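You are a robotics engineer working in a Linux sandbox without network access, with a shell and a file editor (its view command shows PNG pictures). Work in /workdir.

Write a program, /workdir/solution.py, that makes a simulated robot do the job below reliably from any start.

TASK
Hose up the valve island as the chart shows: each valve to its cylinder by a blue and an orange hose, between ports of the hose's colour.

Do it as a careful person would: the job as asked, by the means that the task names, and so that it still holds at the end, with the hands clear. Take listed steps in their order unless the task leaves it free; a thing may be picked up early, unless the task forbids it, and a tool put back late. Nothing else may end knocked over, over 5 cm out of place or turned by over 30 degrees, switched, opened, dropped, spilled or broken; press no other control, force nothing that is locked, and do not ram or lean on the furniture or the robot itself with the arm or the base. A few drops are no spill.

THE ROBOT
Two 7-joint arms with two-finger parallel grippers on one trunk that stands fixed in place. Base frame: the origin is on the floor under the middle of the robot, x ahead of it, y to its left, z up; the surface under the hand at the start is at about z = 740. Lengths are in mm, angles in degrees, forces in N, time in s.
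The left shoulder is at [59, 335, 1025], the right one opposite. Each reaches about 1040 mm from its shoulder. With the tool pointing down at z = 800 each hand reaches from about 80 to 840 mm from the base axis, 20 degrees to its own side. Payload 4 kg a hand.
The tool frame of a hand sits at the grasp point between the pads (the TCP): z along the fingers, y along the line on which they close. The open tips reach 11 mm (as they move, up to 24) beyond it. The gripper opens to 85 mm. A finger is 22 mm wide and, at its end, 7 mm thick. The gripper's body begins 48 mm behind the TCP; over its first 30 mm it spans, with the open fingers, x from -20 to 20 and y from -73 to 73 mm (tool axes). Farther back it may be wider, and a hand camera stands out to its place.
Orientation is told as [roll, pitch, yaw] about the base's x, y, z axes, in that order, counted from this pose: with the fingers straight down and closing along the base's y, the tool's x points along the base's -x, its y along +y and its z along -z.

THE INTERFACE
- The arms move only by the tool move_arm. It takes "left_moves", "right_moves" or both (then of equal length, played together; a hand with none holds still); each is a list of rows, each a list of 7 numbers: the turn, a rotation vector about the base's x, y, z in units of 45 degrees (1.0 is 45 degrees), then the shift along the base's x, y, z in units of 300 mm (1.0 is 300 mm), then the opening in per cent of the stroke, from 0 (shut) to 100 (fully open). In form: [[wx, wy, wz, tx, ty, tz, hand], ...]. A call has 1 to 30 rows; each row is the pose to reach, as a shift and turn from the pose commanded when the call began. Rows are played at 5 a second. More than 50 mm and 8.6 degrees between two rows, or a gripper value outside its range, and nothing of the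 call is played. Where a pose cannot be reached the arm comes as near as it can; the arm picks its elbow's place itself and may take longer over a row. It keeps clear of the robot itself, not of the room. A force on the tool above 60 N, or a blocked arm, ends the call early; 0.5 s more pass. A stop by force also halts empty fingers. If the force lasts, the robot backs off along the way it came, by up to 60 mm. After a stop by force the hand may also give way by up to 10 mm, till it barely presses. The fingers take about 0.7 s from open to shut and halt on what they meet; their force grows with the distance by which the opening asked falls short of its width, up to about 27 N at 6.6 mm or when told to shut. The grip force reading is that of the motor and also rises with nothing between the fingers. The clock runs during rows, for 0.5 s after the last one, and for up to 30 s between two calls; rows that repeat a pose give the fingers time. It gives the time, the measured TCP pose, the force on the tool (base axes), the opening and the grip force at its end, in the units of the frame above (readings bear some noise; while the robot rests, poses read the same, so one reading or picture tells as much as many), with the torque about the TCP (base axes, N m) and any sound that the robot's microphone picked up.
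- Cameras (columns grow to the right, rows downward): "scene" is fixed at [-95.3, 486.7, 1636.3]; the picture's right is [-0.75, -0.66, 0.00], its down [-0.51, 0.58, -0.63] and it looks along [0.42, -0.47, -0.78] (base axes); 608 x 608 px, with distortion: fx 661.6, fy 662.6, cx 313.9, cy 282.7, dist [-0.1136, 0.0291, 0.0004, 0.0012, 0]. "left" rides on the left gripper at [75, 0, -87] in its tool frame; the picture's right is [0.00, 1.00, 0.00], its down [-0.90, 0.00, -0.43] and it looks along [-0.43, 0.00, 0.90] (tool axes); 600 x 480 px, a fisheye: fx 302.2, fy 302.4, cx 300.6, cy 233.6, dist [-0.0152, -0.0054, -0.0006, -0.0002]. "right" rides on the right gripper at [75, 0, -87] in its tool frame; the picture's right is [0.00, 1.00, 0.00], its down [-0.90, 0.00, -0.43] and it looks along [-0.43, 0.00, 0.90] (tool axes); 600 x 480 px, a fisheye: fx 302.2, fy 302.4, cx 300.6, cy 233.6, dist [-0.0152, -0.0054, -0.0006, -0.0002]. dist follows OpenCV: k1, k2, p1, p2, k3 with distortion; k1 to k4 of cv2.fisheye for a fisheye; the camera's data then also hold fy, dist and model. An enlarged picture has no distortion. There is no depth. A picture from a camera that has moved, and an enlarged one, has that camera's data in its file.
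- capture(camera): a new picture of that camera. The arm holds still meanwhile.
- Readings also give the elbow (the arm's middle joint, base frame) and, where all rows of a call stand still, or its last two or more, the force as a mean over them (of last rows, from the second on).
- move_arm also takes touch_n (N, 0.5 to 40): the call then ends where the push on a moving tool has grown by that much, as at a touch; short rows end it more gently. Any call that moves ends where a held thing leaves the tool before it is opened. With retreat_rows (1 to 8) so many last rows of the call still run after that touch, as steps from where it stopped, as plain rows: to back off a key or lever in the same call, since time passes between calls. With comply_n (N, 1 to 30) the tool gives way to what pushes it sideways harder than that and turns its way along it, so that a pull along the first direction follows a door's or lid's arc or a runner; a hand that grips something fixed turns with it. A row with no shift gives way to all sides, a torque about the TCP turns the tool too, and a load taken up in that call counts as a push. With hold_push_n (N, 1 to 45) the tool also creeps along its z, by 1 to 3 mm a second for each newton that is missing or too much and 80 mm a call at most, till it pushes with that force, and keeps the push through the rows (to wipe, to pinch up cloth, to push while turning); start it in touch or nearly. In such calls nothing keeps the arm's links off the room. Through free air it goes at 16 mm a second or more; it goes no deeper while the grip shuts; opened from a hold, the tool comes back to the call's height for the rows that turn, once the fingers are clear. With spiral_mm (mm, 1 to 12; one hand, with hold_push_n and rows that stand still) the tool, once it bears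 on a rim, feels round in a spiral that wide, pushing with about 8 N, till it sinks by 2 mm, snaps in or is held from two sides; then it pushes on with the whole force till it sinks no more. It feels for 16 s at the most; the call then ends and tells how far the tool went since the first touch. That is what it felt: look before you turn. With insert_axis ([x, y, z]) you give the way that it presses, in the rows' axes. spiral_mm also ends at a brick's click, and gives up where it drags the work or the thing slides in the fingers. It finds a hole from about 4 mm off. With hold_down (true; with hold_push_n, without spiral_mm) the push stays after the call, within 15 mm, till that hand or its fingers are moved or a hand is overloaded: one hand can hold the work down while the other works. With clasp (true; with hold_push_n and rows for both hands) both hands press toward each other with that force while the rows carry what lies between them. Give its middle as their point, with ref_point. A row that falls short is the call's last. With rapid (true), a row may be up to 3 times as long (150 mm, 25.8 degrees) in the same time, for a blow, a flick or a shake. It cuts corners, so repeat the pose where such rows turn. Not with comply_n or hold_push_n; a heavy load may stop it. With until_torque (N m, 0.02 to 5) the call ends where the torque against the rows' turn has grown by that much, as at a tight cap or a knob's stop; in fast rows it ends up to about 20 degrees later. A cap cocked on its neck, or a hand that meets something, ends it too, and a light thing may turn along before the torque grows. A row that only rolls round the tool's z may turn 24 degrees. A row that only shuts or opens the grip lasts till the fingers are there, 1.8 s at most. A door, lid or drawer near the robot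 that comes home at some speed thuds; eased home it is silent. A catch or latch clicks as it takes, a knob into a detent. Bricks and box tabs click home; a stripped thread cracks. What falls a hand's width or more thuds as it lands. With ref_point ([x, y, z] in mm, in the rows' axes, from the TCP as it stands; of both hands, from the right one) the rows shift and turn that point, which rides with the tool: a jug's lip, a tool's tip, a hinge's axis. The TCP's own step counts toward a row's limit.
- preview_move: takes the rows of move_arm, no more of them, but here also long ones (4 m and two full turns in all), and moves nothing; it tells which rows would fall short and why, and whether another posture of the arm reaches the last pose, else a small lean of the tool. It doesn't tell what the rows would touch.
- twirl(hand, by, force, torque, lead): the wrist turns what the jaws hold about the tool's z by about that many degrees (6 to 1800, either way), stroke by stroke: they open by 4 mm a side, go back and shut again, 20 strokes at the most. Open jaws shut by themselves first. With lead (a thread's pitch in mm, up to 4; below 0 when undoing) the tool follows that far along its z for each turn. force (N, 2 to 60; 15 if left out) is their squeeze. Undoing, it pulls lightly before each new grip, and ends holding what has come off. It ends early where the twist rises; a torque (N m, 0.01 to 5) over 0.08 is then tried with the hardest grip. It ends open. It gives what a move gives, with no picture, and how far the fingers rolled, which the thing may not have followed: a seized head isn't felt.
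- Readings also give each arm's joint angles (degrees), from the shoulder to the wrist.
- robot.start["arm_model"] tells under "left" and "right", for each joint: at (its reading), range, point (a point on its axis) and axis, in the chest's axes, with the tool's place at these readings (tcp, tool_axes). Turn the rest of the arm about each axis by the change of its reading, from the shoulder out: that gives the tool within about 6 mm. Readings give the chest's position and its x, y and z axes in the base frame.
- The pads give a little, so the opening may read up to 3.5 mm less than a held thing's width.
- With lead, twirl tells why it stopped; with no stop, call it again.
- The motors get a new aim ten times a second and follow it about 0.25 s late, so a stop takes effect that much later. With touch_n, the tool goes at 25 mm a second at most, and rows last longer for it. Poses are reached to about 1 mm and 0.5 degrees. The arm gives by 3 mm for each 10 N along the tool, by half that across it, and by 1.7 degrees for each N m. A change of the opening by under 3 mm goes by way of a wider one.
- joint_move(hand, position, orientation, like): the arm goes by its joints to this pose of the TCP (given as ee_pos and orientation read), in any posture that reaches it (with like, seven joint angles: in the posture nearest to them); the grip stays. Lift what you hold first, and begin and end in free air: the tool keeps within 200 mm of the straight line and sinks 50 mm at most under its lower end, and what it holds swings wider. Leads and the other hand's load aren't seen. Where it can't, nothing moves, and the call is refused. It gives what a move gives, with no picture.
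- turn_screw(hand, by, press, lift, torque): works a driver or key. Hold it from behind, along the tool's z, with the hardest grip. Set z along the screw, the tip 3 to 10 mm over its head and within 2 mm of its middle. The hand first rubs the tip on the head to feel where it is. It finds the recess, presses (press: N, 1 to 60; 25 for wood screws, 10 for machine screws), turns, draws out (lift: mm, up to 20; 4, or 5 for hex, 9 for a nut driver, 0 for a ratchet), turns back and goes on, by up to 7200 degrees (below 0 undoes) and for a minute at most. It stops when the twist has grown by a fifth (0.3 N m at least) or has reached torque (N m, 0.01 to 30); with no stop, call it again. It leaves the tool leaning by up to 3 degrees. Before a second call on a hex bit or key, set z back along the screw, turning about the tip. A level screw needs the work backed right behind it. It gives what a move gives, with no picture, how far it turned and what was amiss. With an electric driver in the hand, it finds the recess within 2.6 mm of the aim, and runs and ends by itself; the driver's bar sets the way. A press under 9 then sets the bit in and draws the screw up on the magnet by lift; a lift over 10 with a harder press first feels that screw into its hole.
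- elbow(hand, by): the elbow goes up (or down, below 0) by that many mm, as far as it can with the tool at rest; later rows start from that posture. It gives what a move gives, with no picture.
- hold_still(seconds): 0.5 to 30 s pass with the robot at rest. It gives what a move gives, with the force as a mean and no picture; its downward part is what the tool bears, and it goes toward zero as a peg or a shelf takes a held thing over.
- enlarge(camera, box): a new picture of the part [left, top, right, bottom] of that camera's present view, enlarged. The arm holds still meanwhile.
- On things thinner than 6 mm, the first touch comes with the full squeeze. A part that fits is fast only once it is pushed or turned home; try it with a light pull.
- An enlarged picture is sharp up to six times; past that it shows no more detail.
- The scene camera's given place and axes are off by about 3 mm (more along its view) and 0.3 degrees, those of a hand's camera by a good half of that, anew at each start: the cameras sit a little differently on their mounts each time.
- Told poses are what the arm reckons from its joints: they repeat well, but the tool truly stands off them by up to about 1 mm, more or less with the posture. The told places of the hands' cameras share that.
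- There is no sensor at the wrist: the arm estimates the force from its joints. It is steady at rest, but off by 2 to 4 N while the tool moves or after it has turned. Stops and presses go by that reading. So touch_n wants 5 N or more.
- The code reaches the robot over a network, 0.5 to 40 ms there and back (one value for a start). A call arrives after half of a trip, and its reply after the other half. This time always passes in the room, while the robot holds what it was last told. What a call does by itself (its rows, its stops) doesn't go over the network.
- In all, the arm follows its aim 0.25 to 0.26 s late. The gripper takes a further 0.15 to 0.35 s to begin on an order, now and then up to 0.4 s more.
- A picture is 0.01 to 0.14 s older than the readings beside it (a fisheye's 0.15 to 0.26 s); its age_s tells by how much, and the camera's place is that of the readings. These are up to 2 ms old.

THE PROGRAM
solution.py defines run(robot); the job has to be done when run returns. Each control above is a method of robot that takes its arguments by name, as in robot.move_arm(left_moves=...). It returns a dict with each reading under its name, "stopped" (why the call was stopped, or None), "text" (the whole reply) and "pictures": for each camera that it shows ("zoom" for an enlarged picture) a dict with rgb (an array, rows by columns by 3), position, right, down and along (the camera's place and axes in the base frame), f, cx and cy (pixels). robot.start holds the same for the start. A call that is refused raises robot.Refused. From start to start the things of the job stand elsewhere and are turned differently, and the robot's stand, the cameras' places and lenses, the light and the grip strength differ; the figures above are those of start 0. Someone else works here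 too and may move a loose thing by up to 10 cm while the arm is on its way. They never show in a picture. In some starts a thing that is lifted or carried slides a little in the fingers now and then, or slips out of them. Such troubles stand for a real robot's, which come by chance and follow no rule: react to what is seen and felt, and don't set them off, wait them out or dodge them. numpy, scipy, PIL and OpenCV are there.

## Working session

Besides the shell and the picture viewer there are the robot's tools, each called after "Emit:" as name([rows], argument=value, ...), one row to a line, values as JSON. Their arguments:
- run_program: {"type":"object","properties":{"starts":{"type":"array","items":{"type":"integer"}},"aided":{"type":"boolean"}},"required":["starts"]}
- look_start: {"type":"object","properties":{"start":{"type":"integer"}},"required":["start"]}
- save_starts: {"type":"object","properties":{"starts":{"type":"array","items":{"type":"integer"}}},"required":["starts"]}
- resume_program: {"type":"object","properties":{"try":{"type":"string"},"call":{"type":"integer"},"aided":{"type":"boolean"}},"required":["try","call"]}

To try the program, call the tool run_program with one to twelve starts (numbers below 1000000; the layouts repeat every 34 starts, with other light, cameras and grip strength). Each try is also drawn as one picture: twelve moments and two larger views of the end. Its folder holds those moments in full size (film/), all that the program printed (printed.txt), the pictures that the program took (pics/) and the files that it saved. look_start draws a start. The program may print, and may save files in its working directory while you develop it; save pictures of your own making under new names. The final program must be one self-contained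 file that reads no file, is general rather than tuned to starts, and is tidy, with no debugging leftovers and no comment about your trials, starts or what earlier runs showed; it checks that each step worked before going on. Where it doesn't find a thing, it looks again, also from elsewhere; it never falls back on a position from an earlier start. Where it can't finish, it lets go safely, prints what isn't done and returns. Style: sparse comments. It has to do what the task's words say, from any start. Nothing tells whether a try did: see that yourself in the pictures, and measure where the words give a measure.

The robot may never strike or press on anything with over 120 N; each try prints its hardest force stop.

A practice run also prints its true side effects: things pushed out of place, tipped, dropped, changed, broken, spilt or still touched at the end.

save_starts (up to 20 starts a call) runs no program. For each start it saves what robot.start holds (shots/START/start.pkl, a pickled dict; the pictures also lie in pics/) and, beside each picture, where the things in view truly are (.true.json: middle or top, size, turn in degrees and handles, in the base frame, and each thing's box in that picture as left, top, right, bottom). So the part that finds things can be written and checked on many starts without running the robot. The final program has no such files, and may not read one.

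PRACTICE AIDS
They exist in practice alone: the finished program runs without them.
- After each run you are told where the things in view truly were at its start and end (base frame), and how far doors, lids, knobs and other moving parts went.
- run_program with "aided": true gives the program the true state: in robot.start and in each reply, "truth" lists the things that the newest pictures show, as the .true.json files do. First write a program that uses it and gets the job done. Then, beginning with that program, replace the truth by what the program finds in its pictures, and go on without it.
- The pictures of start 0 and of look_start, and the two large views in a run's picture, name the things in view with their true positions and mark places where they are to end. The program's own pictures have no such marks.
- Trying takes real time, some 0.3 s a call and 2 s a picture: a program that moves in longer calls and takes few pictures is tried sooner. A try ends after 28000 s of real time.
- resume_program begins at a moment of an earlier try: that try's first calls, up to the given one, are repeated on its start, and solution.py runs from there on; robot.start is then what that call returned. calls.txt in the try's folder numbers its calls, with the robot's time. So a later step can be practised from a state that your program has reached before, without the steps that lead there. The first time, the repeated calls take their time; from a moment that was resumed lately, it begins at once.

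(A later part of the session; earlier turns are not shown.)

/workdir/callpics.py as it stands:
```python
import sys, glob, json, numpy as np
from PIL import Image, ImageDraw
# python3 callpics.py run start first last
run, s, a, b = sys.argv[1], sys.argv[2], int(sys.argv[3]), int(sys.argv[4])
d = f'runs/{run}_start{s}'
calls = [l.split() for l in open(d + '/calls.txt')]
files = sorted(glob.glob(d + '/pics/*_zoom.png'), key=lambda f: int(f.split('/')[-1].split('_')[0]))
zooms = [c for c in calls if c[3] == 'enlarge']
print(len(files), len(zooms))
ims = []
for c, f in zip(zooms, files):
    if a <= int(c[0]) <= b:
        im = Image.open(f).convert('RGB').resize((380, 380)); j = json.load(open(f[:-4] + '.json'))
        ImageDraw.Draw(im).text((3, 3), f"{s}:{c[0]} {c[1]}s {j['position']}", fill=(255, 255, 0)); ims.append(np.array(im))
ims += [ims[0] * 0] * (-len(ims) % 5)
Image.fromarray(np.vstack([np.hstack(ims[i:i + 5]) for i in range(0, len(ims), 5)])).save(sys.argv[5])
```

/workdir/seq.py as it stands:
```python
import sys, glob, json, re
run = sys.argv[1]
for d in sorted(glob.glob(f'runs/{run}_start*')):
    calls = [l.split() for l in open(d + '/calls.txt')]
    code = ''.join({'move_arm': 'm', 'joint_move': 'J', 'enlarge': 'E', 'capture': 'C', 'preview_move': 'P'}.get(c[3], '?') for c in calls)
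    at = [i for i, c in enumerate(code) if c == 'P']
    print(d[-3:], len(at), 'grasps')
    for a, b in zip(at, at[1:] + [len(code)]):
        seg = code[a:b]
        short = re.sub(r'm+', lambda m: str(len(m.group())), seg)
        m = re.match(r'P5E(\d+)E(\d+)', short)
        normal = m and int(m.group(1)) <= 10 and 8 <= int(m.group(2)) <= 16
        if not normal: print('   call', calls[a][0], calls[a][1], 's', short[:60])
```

```bash
cd /workdir; for d in runs/024_*/; do echo -n "$(wc -c < $d/printed.txt) "; done; echo; python3 endcheck.py 024 "{193:(620,-50),194:(570,-50),195:(570,-50),197:(670,-50),198:(570,-100),199:(570,-100),200:(570,0),201:(520,-50),202:(670,0),203:(570,-100),204:(470,-100),224:(470,-50)}"; python3 seq.py 024; python3 - <<'E'
import re,glob
for d in sorted(glob.glob('/workdir/runs/024_start*')):
    calls=[l.split() for l in open(d+'/calls.txt')]
    code=''.join({'move_arm':'m','joint_move':'J','enlarge':'E','capture':'C','preview_move':'P'}.get(c[3],'?') for c in calls)
    at=[i for i,c in enumerate(code) if c=='P']
    if len(at)>12:
        print(d[-3:])
        for a,b in zip(at,at[1:]+[len(code)]): print('  ',calls[a][:2], re.sub('m+',lambda m:str(len(m.group())),code[a:b]))
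E
```

```text
0 0 0 0 0 0 0 0 0 0 0 0 
193 13 grasps
   call 436 933.1 s P7E1E1E1EJ1E1E
194 13 grasps
   call 92 202.5 s P13E1EJ1E1E
195 12 grasps
   call 140 319.0 s P5E8E27E1EJJ1E1E
197 13 grasps
   call 58 132.4 s P12J1E1E1E1EJ1E1E1E1E2E1E
198 13 grasps
   call 261 564.1 s P5E3E28E1E1E1EJ1E1E
   call 432 919.2 s P13E1EJ1E1E
199 17 grasps
   call 254 540.5 s P7E1EJ2E1E
   call 271 565.3 s P7E1EJ1E1E
   call 287 592.7 s P7E1EJJ1E1E
   call 304 630.4 s P7E1EJJ1E1E1E1E2E1E
   call 330 678.9 s P7E1EJ2E1E
   call 347 703.8 s P24E1E1E1EJ1E1E1E1EJ1E1E1E1EJJ1E1E5E8E27E1EJJ1E1E5E3E11E1E1E
200 12 grasps
201 13 grasps
   call 58 144.3 s P12J1E1E1E1EJ1E1E1E1EJ1E1E
202 14 grasps
   call 231 475.3 s P5E8E24E1E2E1E
   call 279 564.4 s P13E1EJ1E1E
   call 371 748.5 s P13E1EJ1E1E
203 12 grasps
204 12 grasps
224 12 grasps
   call 174 410.3 s P5E3E24J1E1E1E1EJ1E1E1E1EJ2E1E
193
   ['58', '128.3'] P5E9E12E1EJ1E1E
   ['95', '210.0'] P5E3E10J1E1E1E1EJ1E1E1E1EJJ1E1E
   ['140', '302.1'] P5E8E13E1EJJ1E1E
   ['178', '378.7'] P5E3E8J1E1E1E1EJ1E1E1E1EJJ1E1E
   ['221', '481.3'] P5E8E11E1EJJ1E1E
   ['257', '554.0'] P5E3E12E1E1E1EJJ1E1E
   ['293', '632.3'] P5E8E14E1EJJ1E1E
   ['332', '709.7'] P5E3E11E1E1E1E2E1E
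   ['366', '788.1'] P5E8E11E1E2E1E
   ['401', '855.3'] P5E3E12E1E1E1EJ1E1E
   ['436', '933.1'] P7E1E1E1EJ1E1E
   ['456', '970.7'] P5E9E12E1EJJ1E1E
   ['494', '1051.4'] P5E3E11E1EJ1E1EJ
194
   ['58', '137.5'] P5E7E11E1EJ1E1E
   ['92', '202.5'] P13E1EJ1E1E
   ['114', '242.7'] P5E3E14J1E1E1E1EJ1E1E1E1EJJ1E1E
   ['163', '348.2'] P5E8E11E1EJJ1E1E
   ['199', '421.3'] P5E3E12J1E1E1E1EJ1E1E1E1EJJ1E1E
   ['246', '523.5'] P5E8E12E1EJJ1E1E
   ['283', '598.0'] P5E3E10E1E1E1E1E1EJ1E1E
   ['320', '695.9'] P5E8E13E1EJJ1E1E
   ['358', '772.1'] P5E3E12J1E1E1E1E2E1E
   ['395', '851.0'] P5E8E13E1E2E1E
   ['432', '920.2'] P5E3E9E1E1E1EJ1E1E
   ['464', '1009.0'] P5E8E9E1EJJ1E1E
   ['498', '1092.9'] P5E3E13E1EJ1E1EJ
197
   ['58', '132.4'] P12J1E1E1E1EJ1E1E1E1E2E1E
   ['94', '204.1'] P5E7E12E1EJ1E1E
   ['129', '282.3'] P5E3E11J1E1E1E1EJ1E1E1E1EJ1E1E
   ['174', '372.5'] P5E8E12E1EJ1E1E
   ['210', '452.6'] P5E3E11J1E1E1E1EJ1E1E1E1EJJ1E1E
   ['256', '540.5'] P5E7E10E1EJ1E1E
   ['289', '616.3'] P5E3E11J1E1E1E1E1E1EJ1E1E
   ['329', '697.0'] P5E8E12E1EJ1E1E
   ['365', '777.9'] P5E3E11E1E1E1EJ1E1E
   ['399', '852.9'] P5E9E12E1EJ1E1E
   ['436', '935.1'] P5E3E11E1E1E1E2E1E
   ['470', '1009.6'] P5E8E14E1EJJ1E1E
   ['509', '1089.7'] P5E3E11E1EJ1E1EJ
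198
   ['58', '136.2'] P5E8E11E1EJ1E1E
   ['93', '214.1'] P5E3E11J1E1E1E1EJ1E1E1E1EJJ1E1E
   ['139', '312.5'] P5E8E12E1EJJ1E1E
   ['176', '388.4'] P5E3E13J1E1E1E1EJ1E1E1E1EJJ1E1E
   ['224', '488.5'] P5E8E12E1EJJ1E1E
   ['261', '564.1'] P5E3E28E1E1E1EJ1E1E
   ['312', '660.0'] P5E7E11E1EJ1E1E
   ['346', '734.5'] P5E3E12E1E1E1EJ1E1E
   ['381', '819.3'] P5E8E11E1E1E1EJJ1E1E1J1E1EJ1E1E
   ['432', '919.2'] P13E1EJ1E1E
   ['454', '961.3'] P5E3E11E1E1E1EJ1E1E
   ['488', '1038.7'] P5E8E14E1EJJ1E1E
   ['527', '1115.6'] P5E3E11E1EJ1E1EJ
199
   ['58', '136.5'] P5E8E10E1EJ1E1E
   ['92', '215.0'] P5E3E10J1E1E1E1EJ1E1E1E1EJJ1E1E
   ['137', '307.6'] P5E8E12E1EJJ1E1E
   ['174', '383.1'] P5E3E11J1E1E1E1EJ1E1E1E1E2E1E
   ['219', '472.6'] P5E8E11E1EJ1E1E
   ['254', '540.5'] P7E1EJ2E1E
   ['271', '565.3'] P7E1EJ1E1E
   ['287', '592.7'] P7E1EJJ1E1E
   ['304', '630.4'] P7E1EJJ1E1E1E1E2E1E
   ['330', '678.9'] P7E1EJ2E1E
   ['347', '703.8'] P24E1E1E1EJ1E1E1E1EJ1E1E1E1EJJ1E1E5E8E27E1EJJ1E1E5E3E11E1E1E1EJ1E1E
   ['487', '990.2'] P5E7E11E1EJ1E1E
   ['521', '1064.0'] P5E3E11E1E1E1EJ1E1E
   ['555', '1141.5'] P5E8E11E1E2E1E
   ['590', '1207.3'] P5E3E12E1E1E1EJ1E1E
   ['625', '1275.5'] P5E8E11E1EJJ1E1E
   ['661', '1348.8'] P5E3E13E1EJ1E1EJ
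201
   ['58', '144.3'] P12J1E1E1E1EJ1E1E1E1EJ1E1E
   ['94', '216.6'] P5E8E12E1EJJ1E1E
   ['131', '293.3'] P5E3E12JE1EJE1EJ1E1E1E1EJ1E1E
   ['176', '418.8'] P5E8E12E1EJ1E1E
   ['212', '487.3'] P5E3E11J1E1E1E1EJ1E1E1E1EJ2E1E
   ['258', '576.1'] P5E8E12E1EJJ1E1E
   ['295', '650.1'] P5E3E13E1E1E1EJJ1E1E
   ['332', '738.9'] P5E8E14E1EJJ1E1E
   ['371', '819.1'] P5E3E12E1E1E1EJ1E1E
   ['406', '891.2'] P5E8E10E1E2E1E
   ['440', '956.7'] P5E3E12E1E1E1EJ1E1E
   ['475', '1043.4'] P5E9E12E1EJJ1E1E
   ['513', '1123.8'] P5E3E12E1EJ1E1EJ
202
   ['59', '127.7'] P5E8E12E1EJJ1E1E
   ['96', '202.8'] P5E3E13J1E1E1E1EJ1E1E1E1EJJ1E1E
   ['144', '299.1'] P5E8E14E1EJJ1E1E
   ['183', '378.1'] P5E3E13J1E1E1E1EJ1E1E1E1EJJ1E1E
   ['231', '475.3'] P5E8E24E1E2E1E
   ['279', '564.4'] P13E1EJ1E1E
   ['301', '608.8'] P5E3E11J1E1E1E1EJ1E1E
   ['337', '683.0'] P5E7E11E1E2E1E
   ['371', '748.5'] P13E1EJ1E1E
   ['393', '791.7'] P5E3E11E1E1E1E2E1E
   ['427', '883.1'] P5E8E9JE1E2E1E
   ['461', '972.7'] P5E3E15E1E1E1EJJ1E1E
   ['500', '1054.8'] P5E8E12E1EJ1E1E
   ['536', '1133.0'] P5E3E11E1E1E1EJ
```

View /workdir/tmp/end.png

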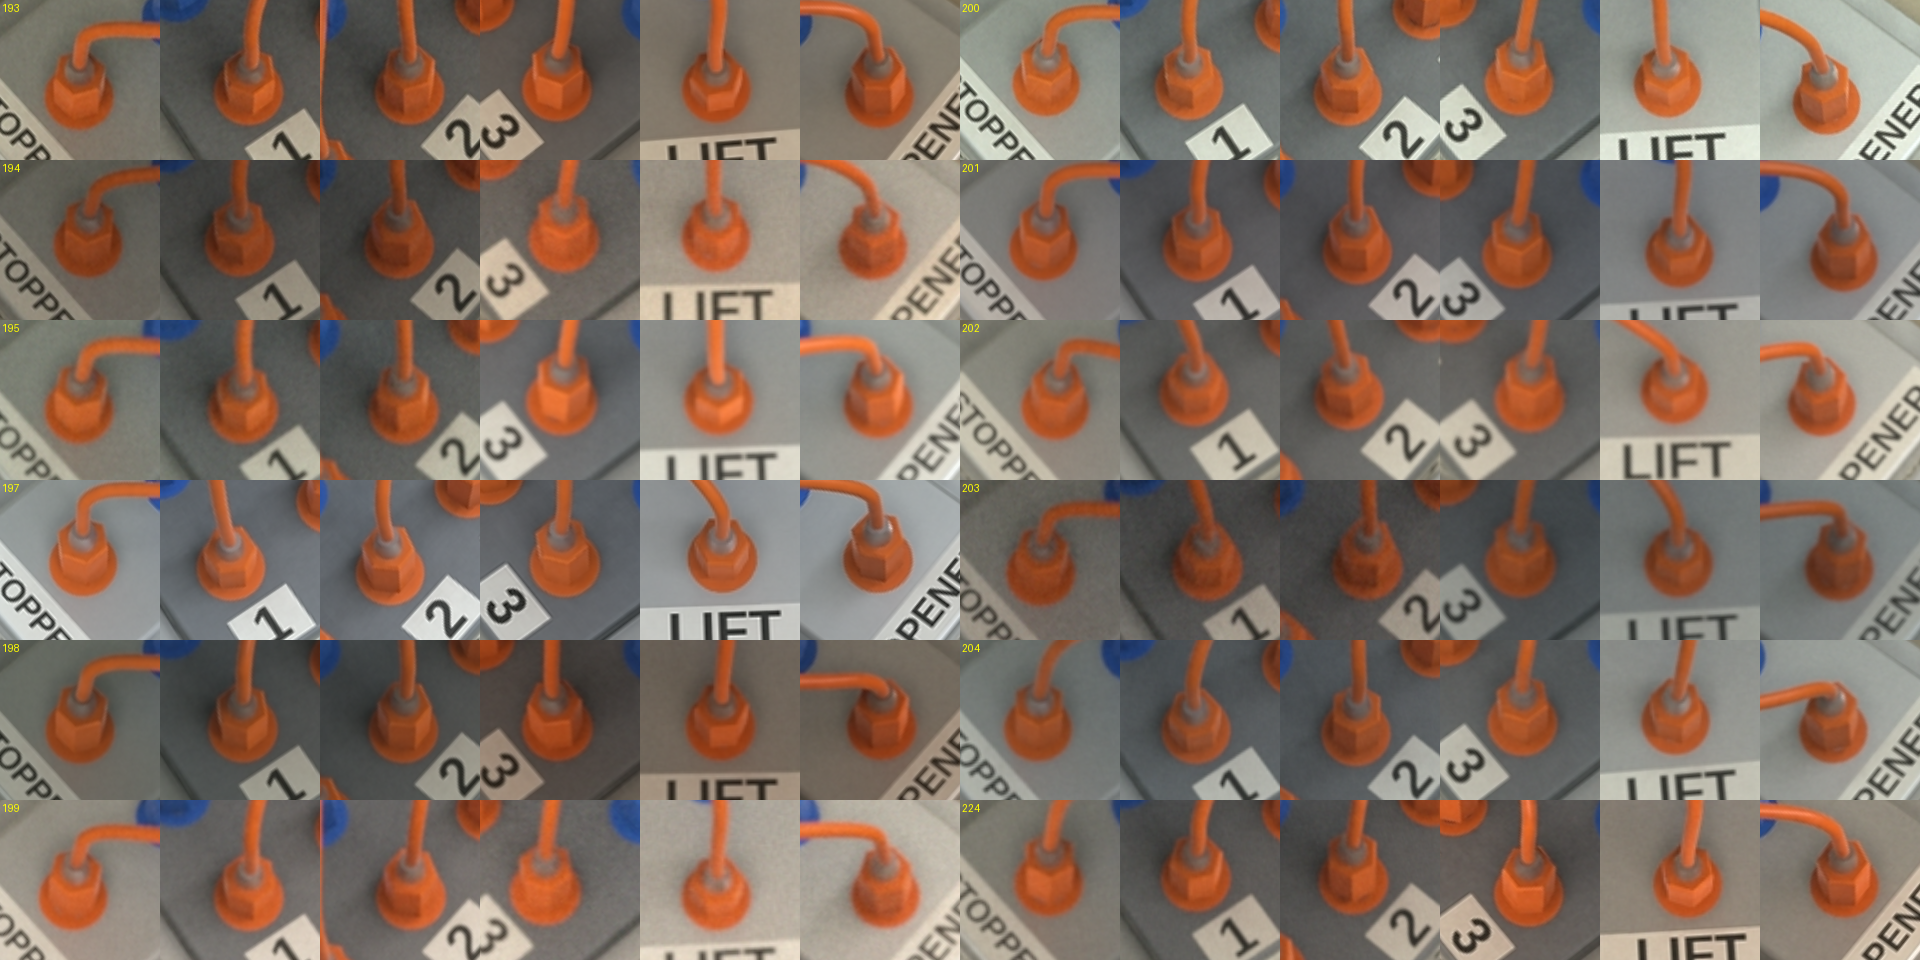

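```bash
cd /workdir; sed -n 250,375p runs/024_start199/calls.txt | tr '\n' ';' | sed 's/move_arm/m/g'; echo; python3 callpics.py 024 199 244 347 tmp/a.png; sed -n 430,458p runs/024_start193/calls.txt | tr '\n' ';'| sed 's/move_arm/m/g'; python3 callpics.py 024 193 428 463 tmp/b.png
```

```text
250 538.6 s m;251 538.6 s enlarge;252 539.9 s m;253 539.9 s enlarge;254 540.5 s preview_move;255 542.6 s m;256 544.1 s m;257 545.3 s m;258 546.6 s m;259 547.9 s m;260 549.8 s m;261 551.3 s m;262 551.3 s enlarge;263 552.9 s m;264 552.9 s enlarge;265 558.2 s joint_move;266 562.1 s m;267 563.4 s m;268 563.4 s enlarge;269 564.8 s m;270 564.8 s enlarge;271 565.3 s preview_move;272 567.4 s m;273 568.9 s m;274 570.2 s m;275 571.5 s m;276 572.8 s m;277 574.8 s m;278 576.6 s m;279 576.6 s enlarge;280 578.5 s m;281 578.5 s enlarge;282 589.7 s joint_move;283 591.0 s m;284 591.0 s enlarge;285 592.3 s m;286 592.3 s enlarge;287 592.7 s preview_move;288 594.9 s m;289 596.4 s m;290 597.7 s m;291 599.2 s m;292 600.5 s m;293 602.5 s m;294 605.1 s m;295 605.1 s enlarge;296 607.7 s m;297 607.8 s enlarge;298 616.7 s joint_move;299 626.8 s joint_move;300 628.6 s m;301 628.7 s enlarge;302 630.0 s m;303 630.0 s enlarge;304 630.4 s preview_move;305 632.4 s m;306 633.9 s m;307 635.1 s m;308 636.6 s m;309 637.9 s m;310 639.9 s m;311 643.1 s m;312 643.1 s enlarge;313 644.8 s m;314 644.8 s enlarge;315 659.0 s joint_move;316 663.1 s joint_move;317 664.6 s m;318 664.6 s enlarge;319 666.0 s m;320 666.0 s enlarge;321 668.7 s m;322 668.7 s enlarge;323 670.6 s m;324 670.6 s enlarge;325 675.7 s m;326 677.0 s m;327 677.0 s enlarge;328 678.3 s m;329 678.3 s enlarge;330 678.9 s preview_move;331 680.8 s m;332 682.3 s m;333 683.5 s m;334 685.1 s m;335 686.4 s m;336 688.3 s m;337 690.2 s m;338 690.2 s enlarge;339 692.1 s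 m;340 692.1 s enlarge;341 698.0 s joint_move;342 700.7 s m;343 702.0 s m;344 702.1 s enlarge;345 703.4 s m;346 703.4 s enlarge;347 703.8 s preview_move;348 706.0 s m;349 707.5 s m;350 708.8 s m;351 710.2 s m;352 711.6 s m;353 713.5 s m;354 716.4 s m;355 722.4 s m;356 728.0 s m;357 733.8 s m;358 734.9 s m;359 737.0 s m;360 739.7 s m;361 741.2 s m;362 743.0 s m;363 747.6 s m;364 752.1 s m;365 756.6 s m;366 760.0 s m;367 762.0 s m;368 763.8 s m;369 765.1 s m;370 767.2 s m;371 769.9 s m;372 769.9 s enlarge;373 771.6 s m;374 771.6 s enlarge;375 773.9 s m;
149 149
430 903.5 s enlarge;431 929.8 s joint_move;432 931.3 s m;433 931.3 s enlarge;434 932.7 s m;435 932.7 s enlarge;436 933.1 s preview_move;437 934.8 s m;438 936.1 s m;439 937.7 s m;440 939.5 s m;441 940.8 s m;442 943.0 s m;443 945.9 s m;444 945.9 s enlarge;445 947.6 s m;446 947.6 s enlarge;447 950.7 s m;448 950.7 s enlarge;449 952.4 s m;450 952.4 s enlarge;451 967.5 s joint_move;452 969.0 s m;453 969.0 s enlarge;454 970.3 s m;455 970.4 s enlarge;456 970.7 s preview_move;457 972.6 s m;458 973.9 s m;111 111
```

View /workdir/tmp/a.png

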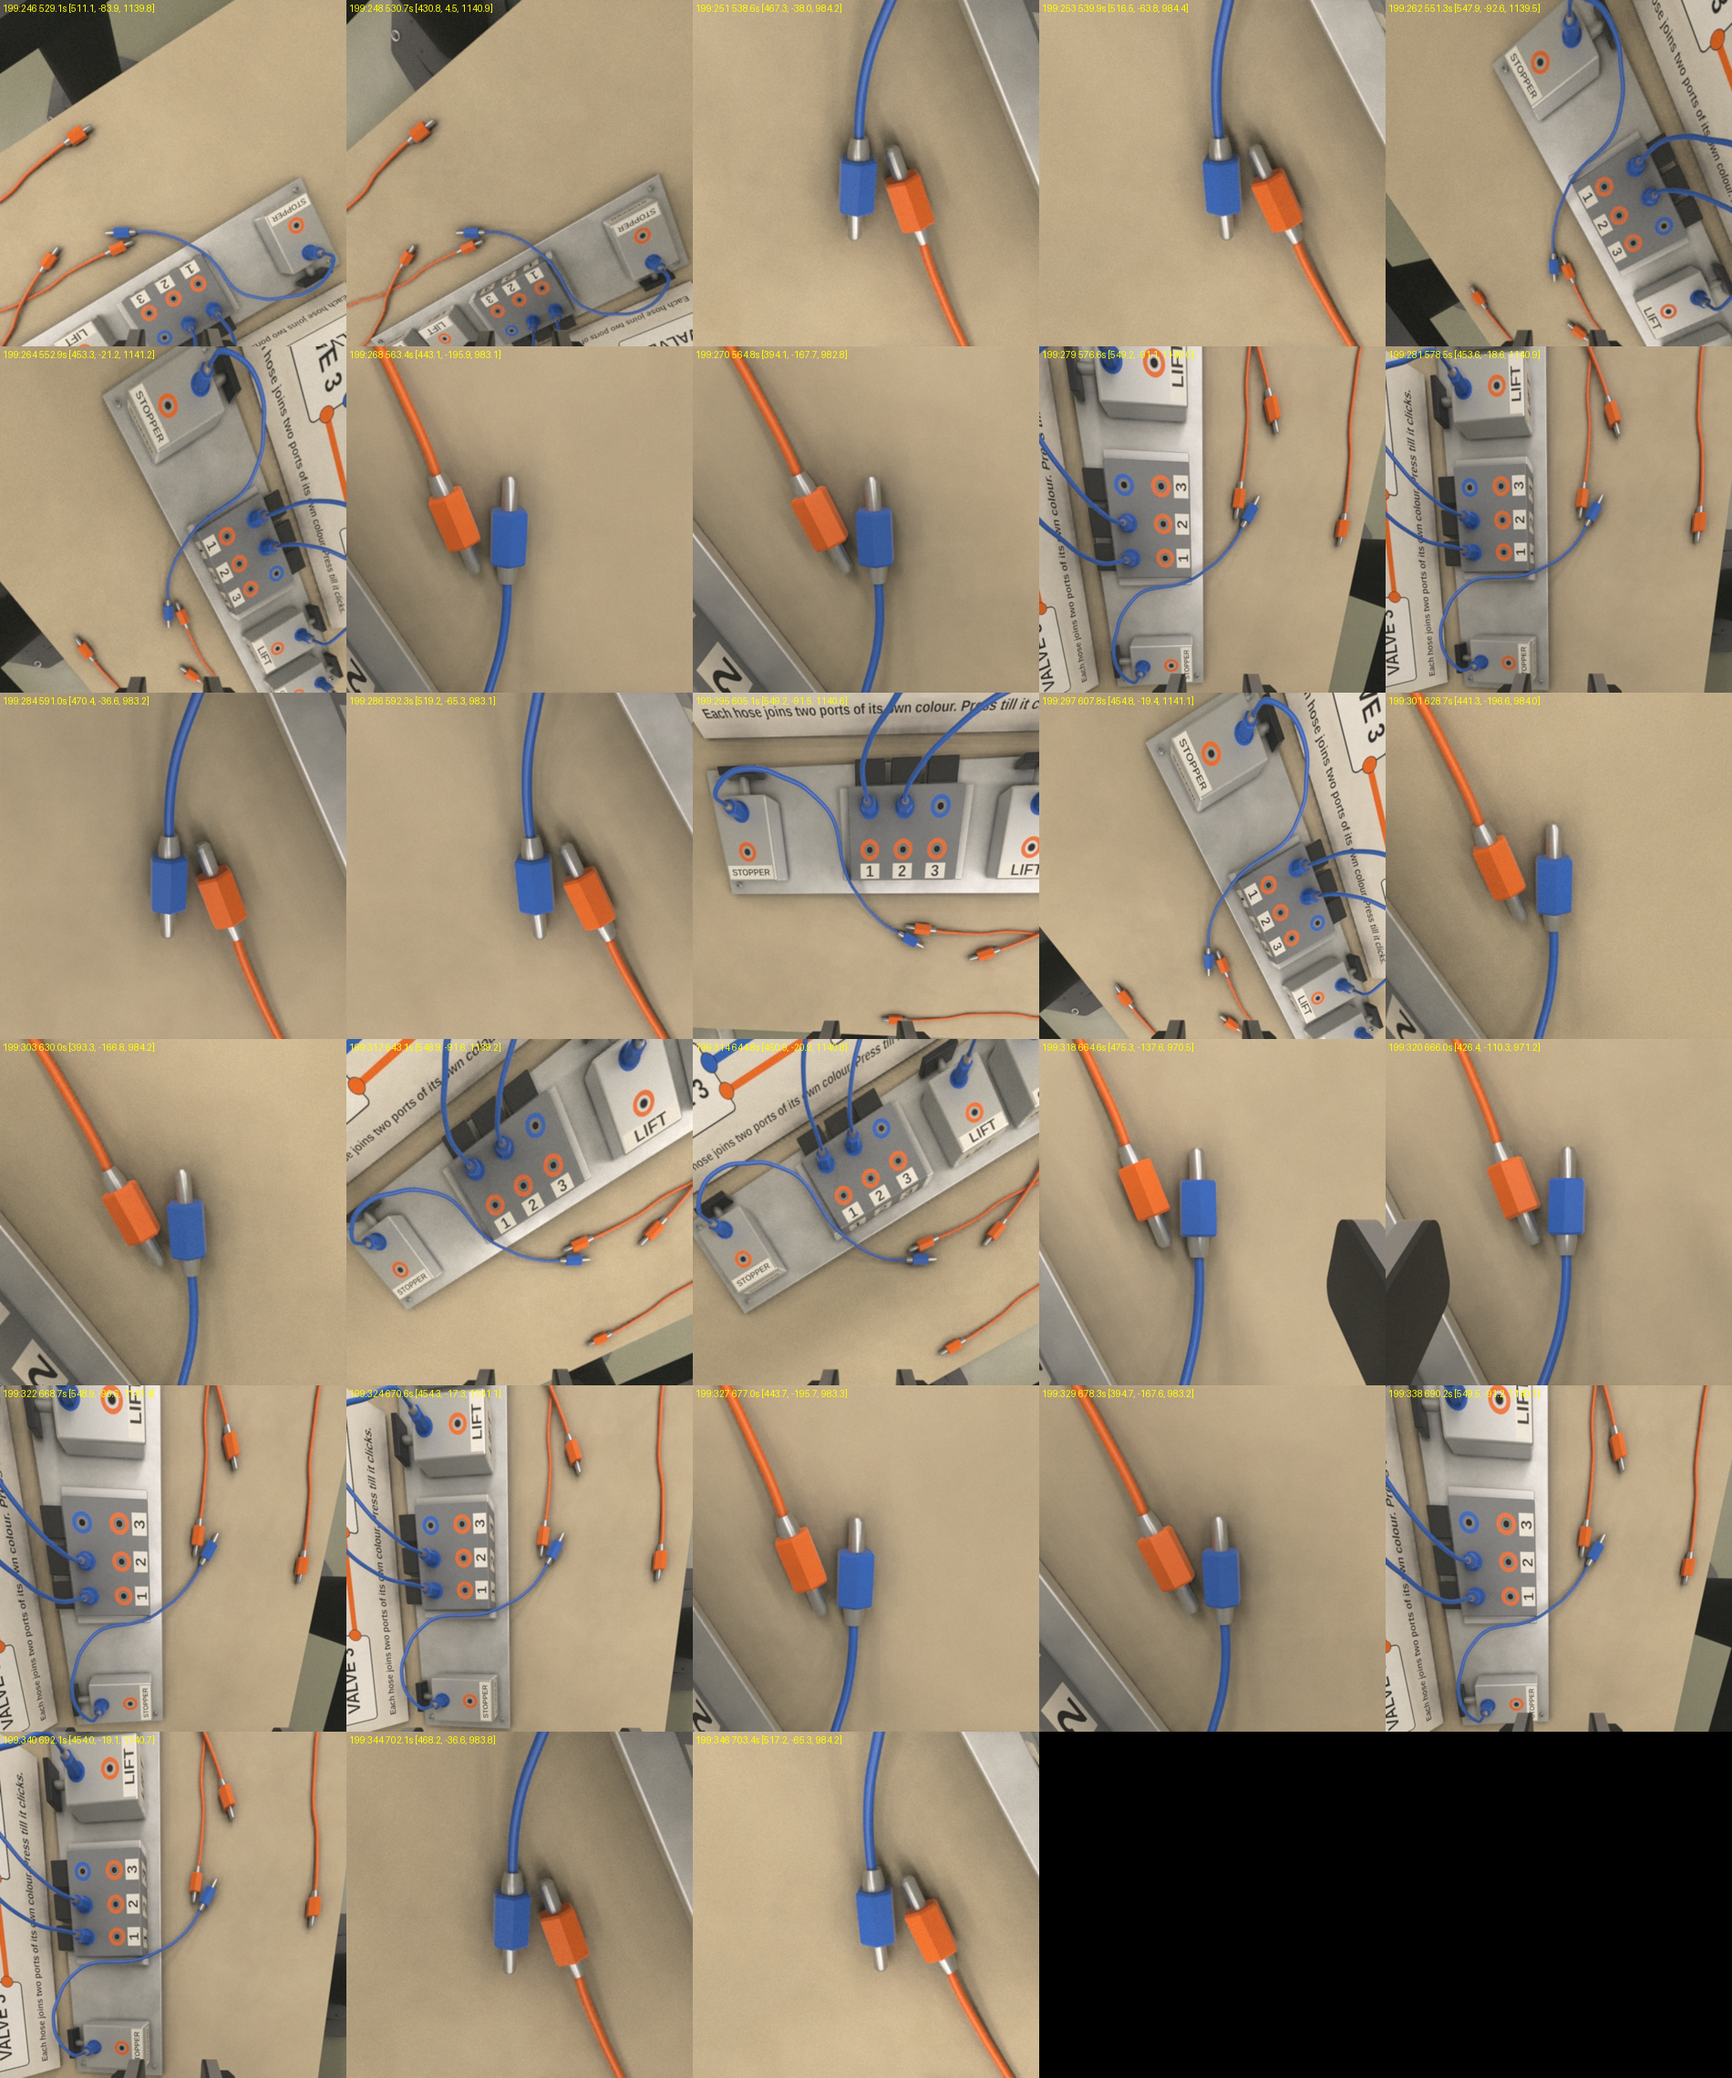

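View /workdir/tmp/b.png

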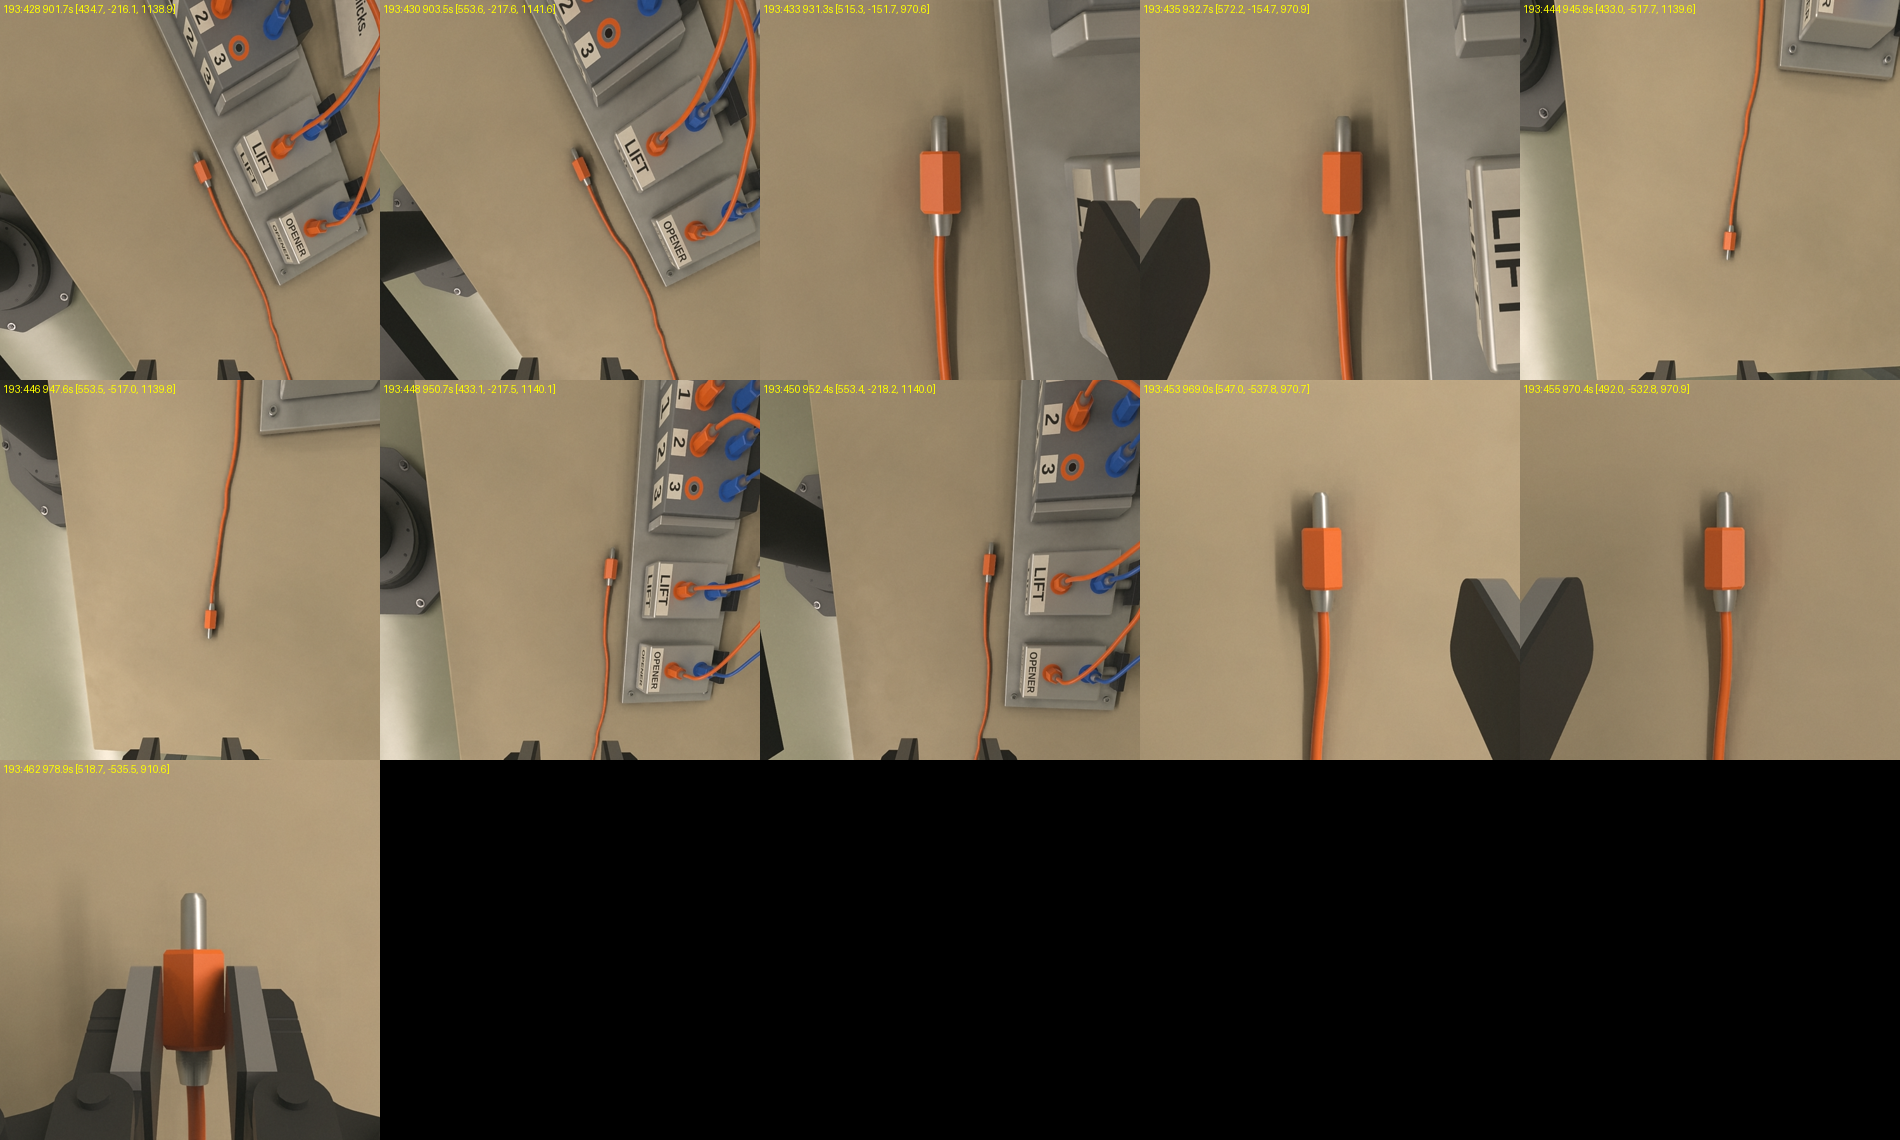

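```bash
cd /workdir; cmp solution.py runs/024_start199/solution.py && echo "solution.py is the file that was tried"; grep -cE "dbg|truth|open\(" solution.py; tail -12 solution.py
```

```text
solution.py is the file that was tried
0
        for (first, colour), (second, _) in bench.missing():
            print(f"The {colour} hose between ports {first + 1} and {second + 1} from the left has not been laid.")


def run(robot):
    job = Job(robot)
    try:
        job.work()
    except Exception as reason:
        print("Not done:", reason)
        job.report()
    job.clear_hands()
```

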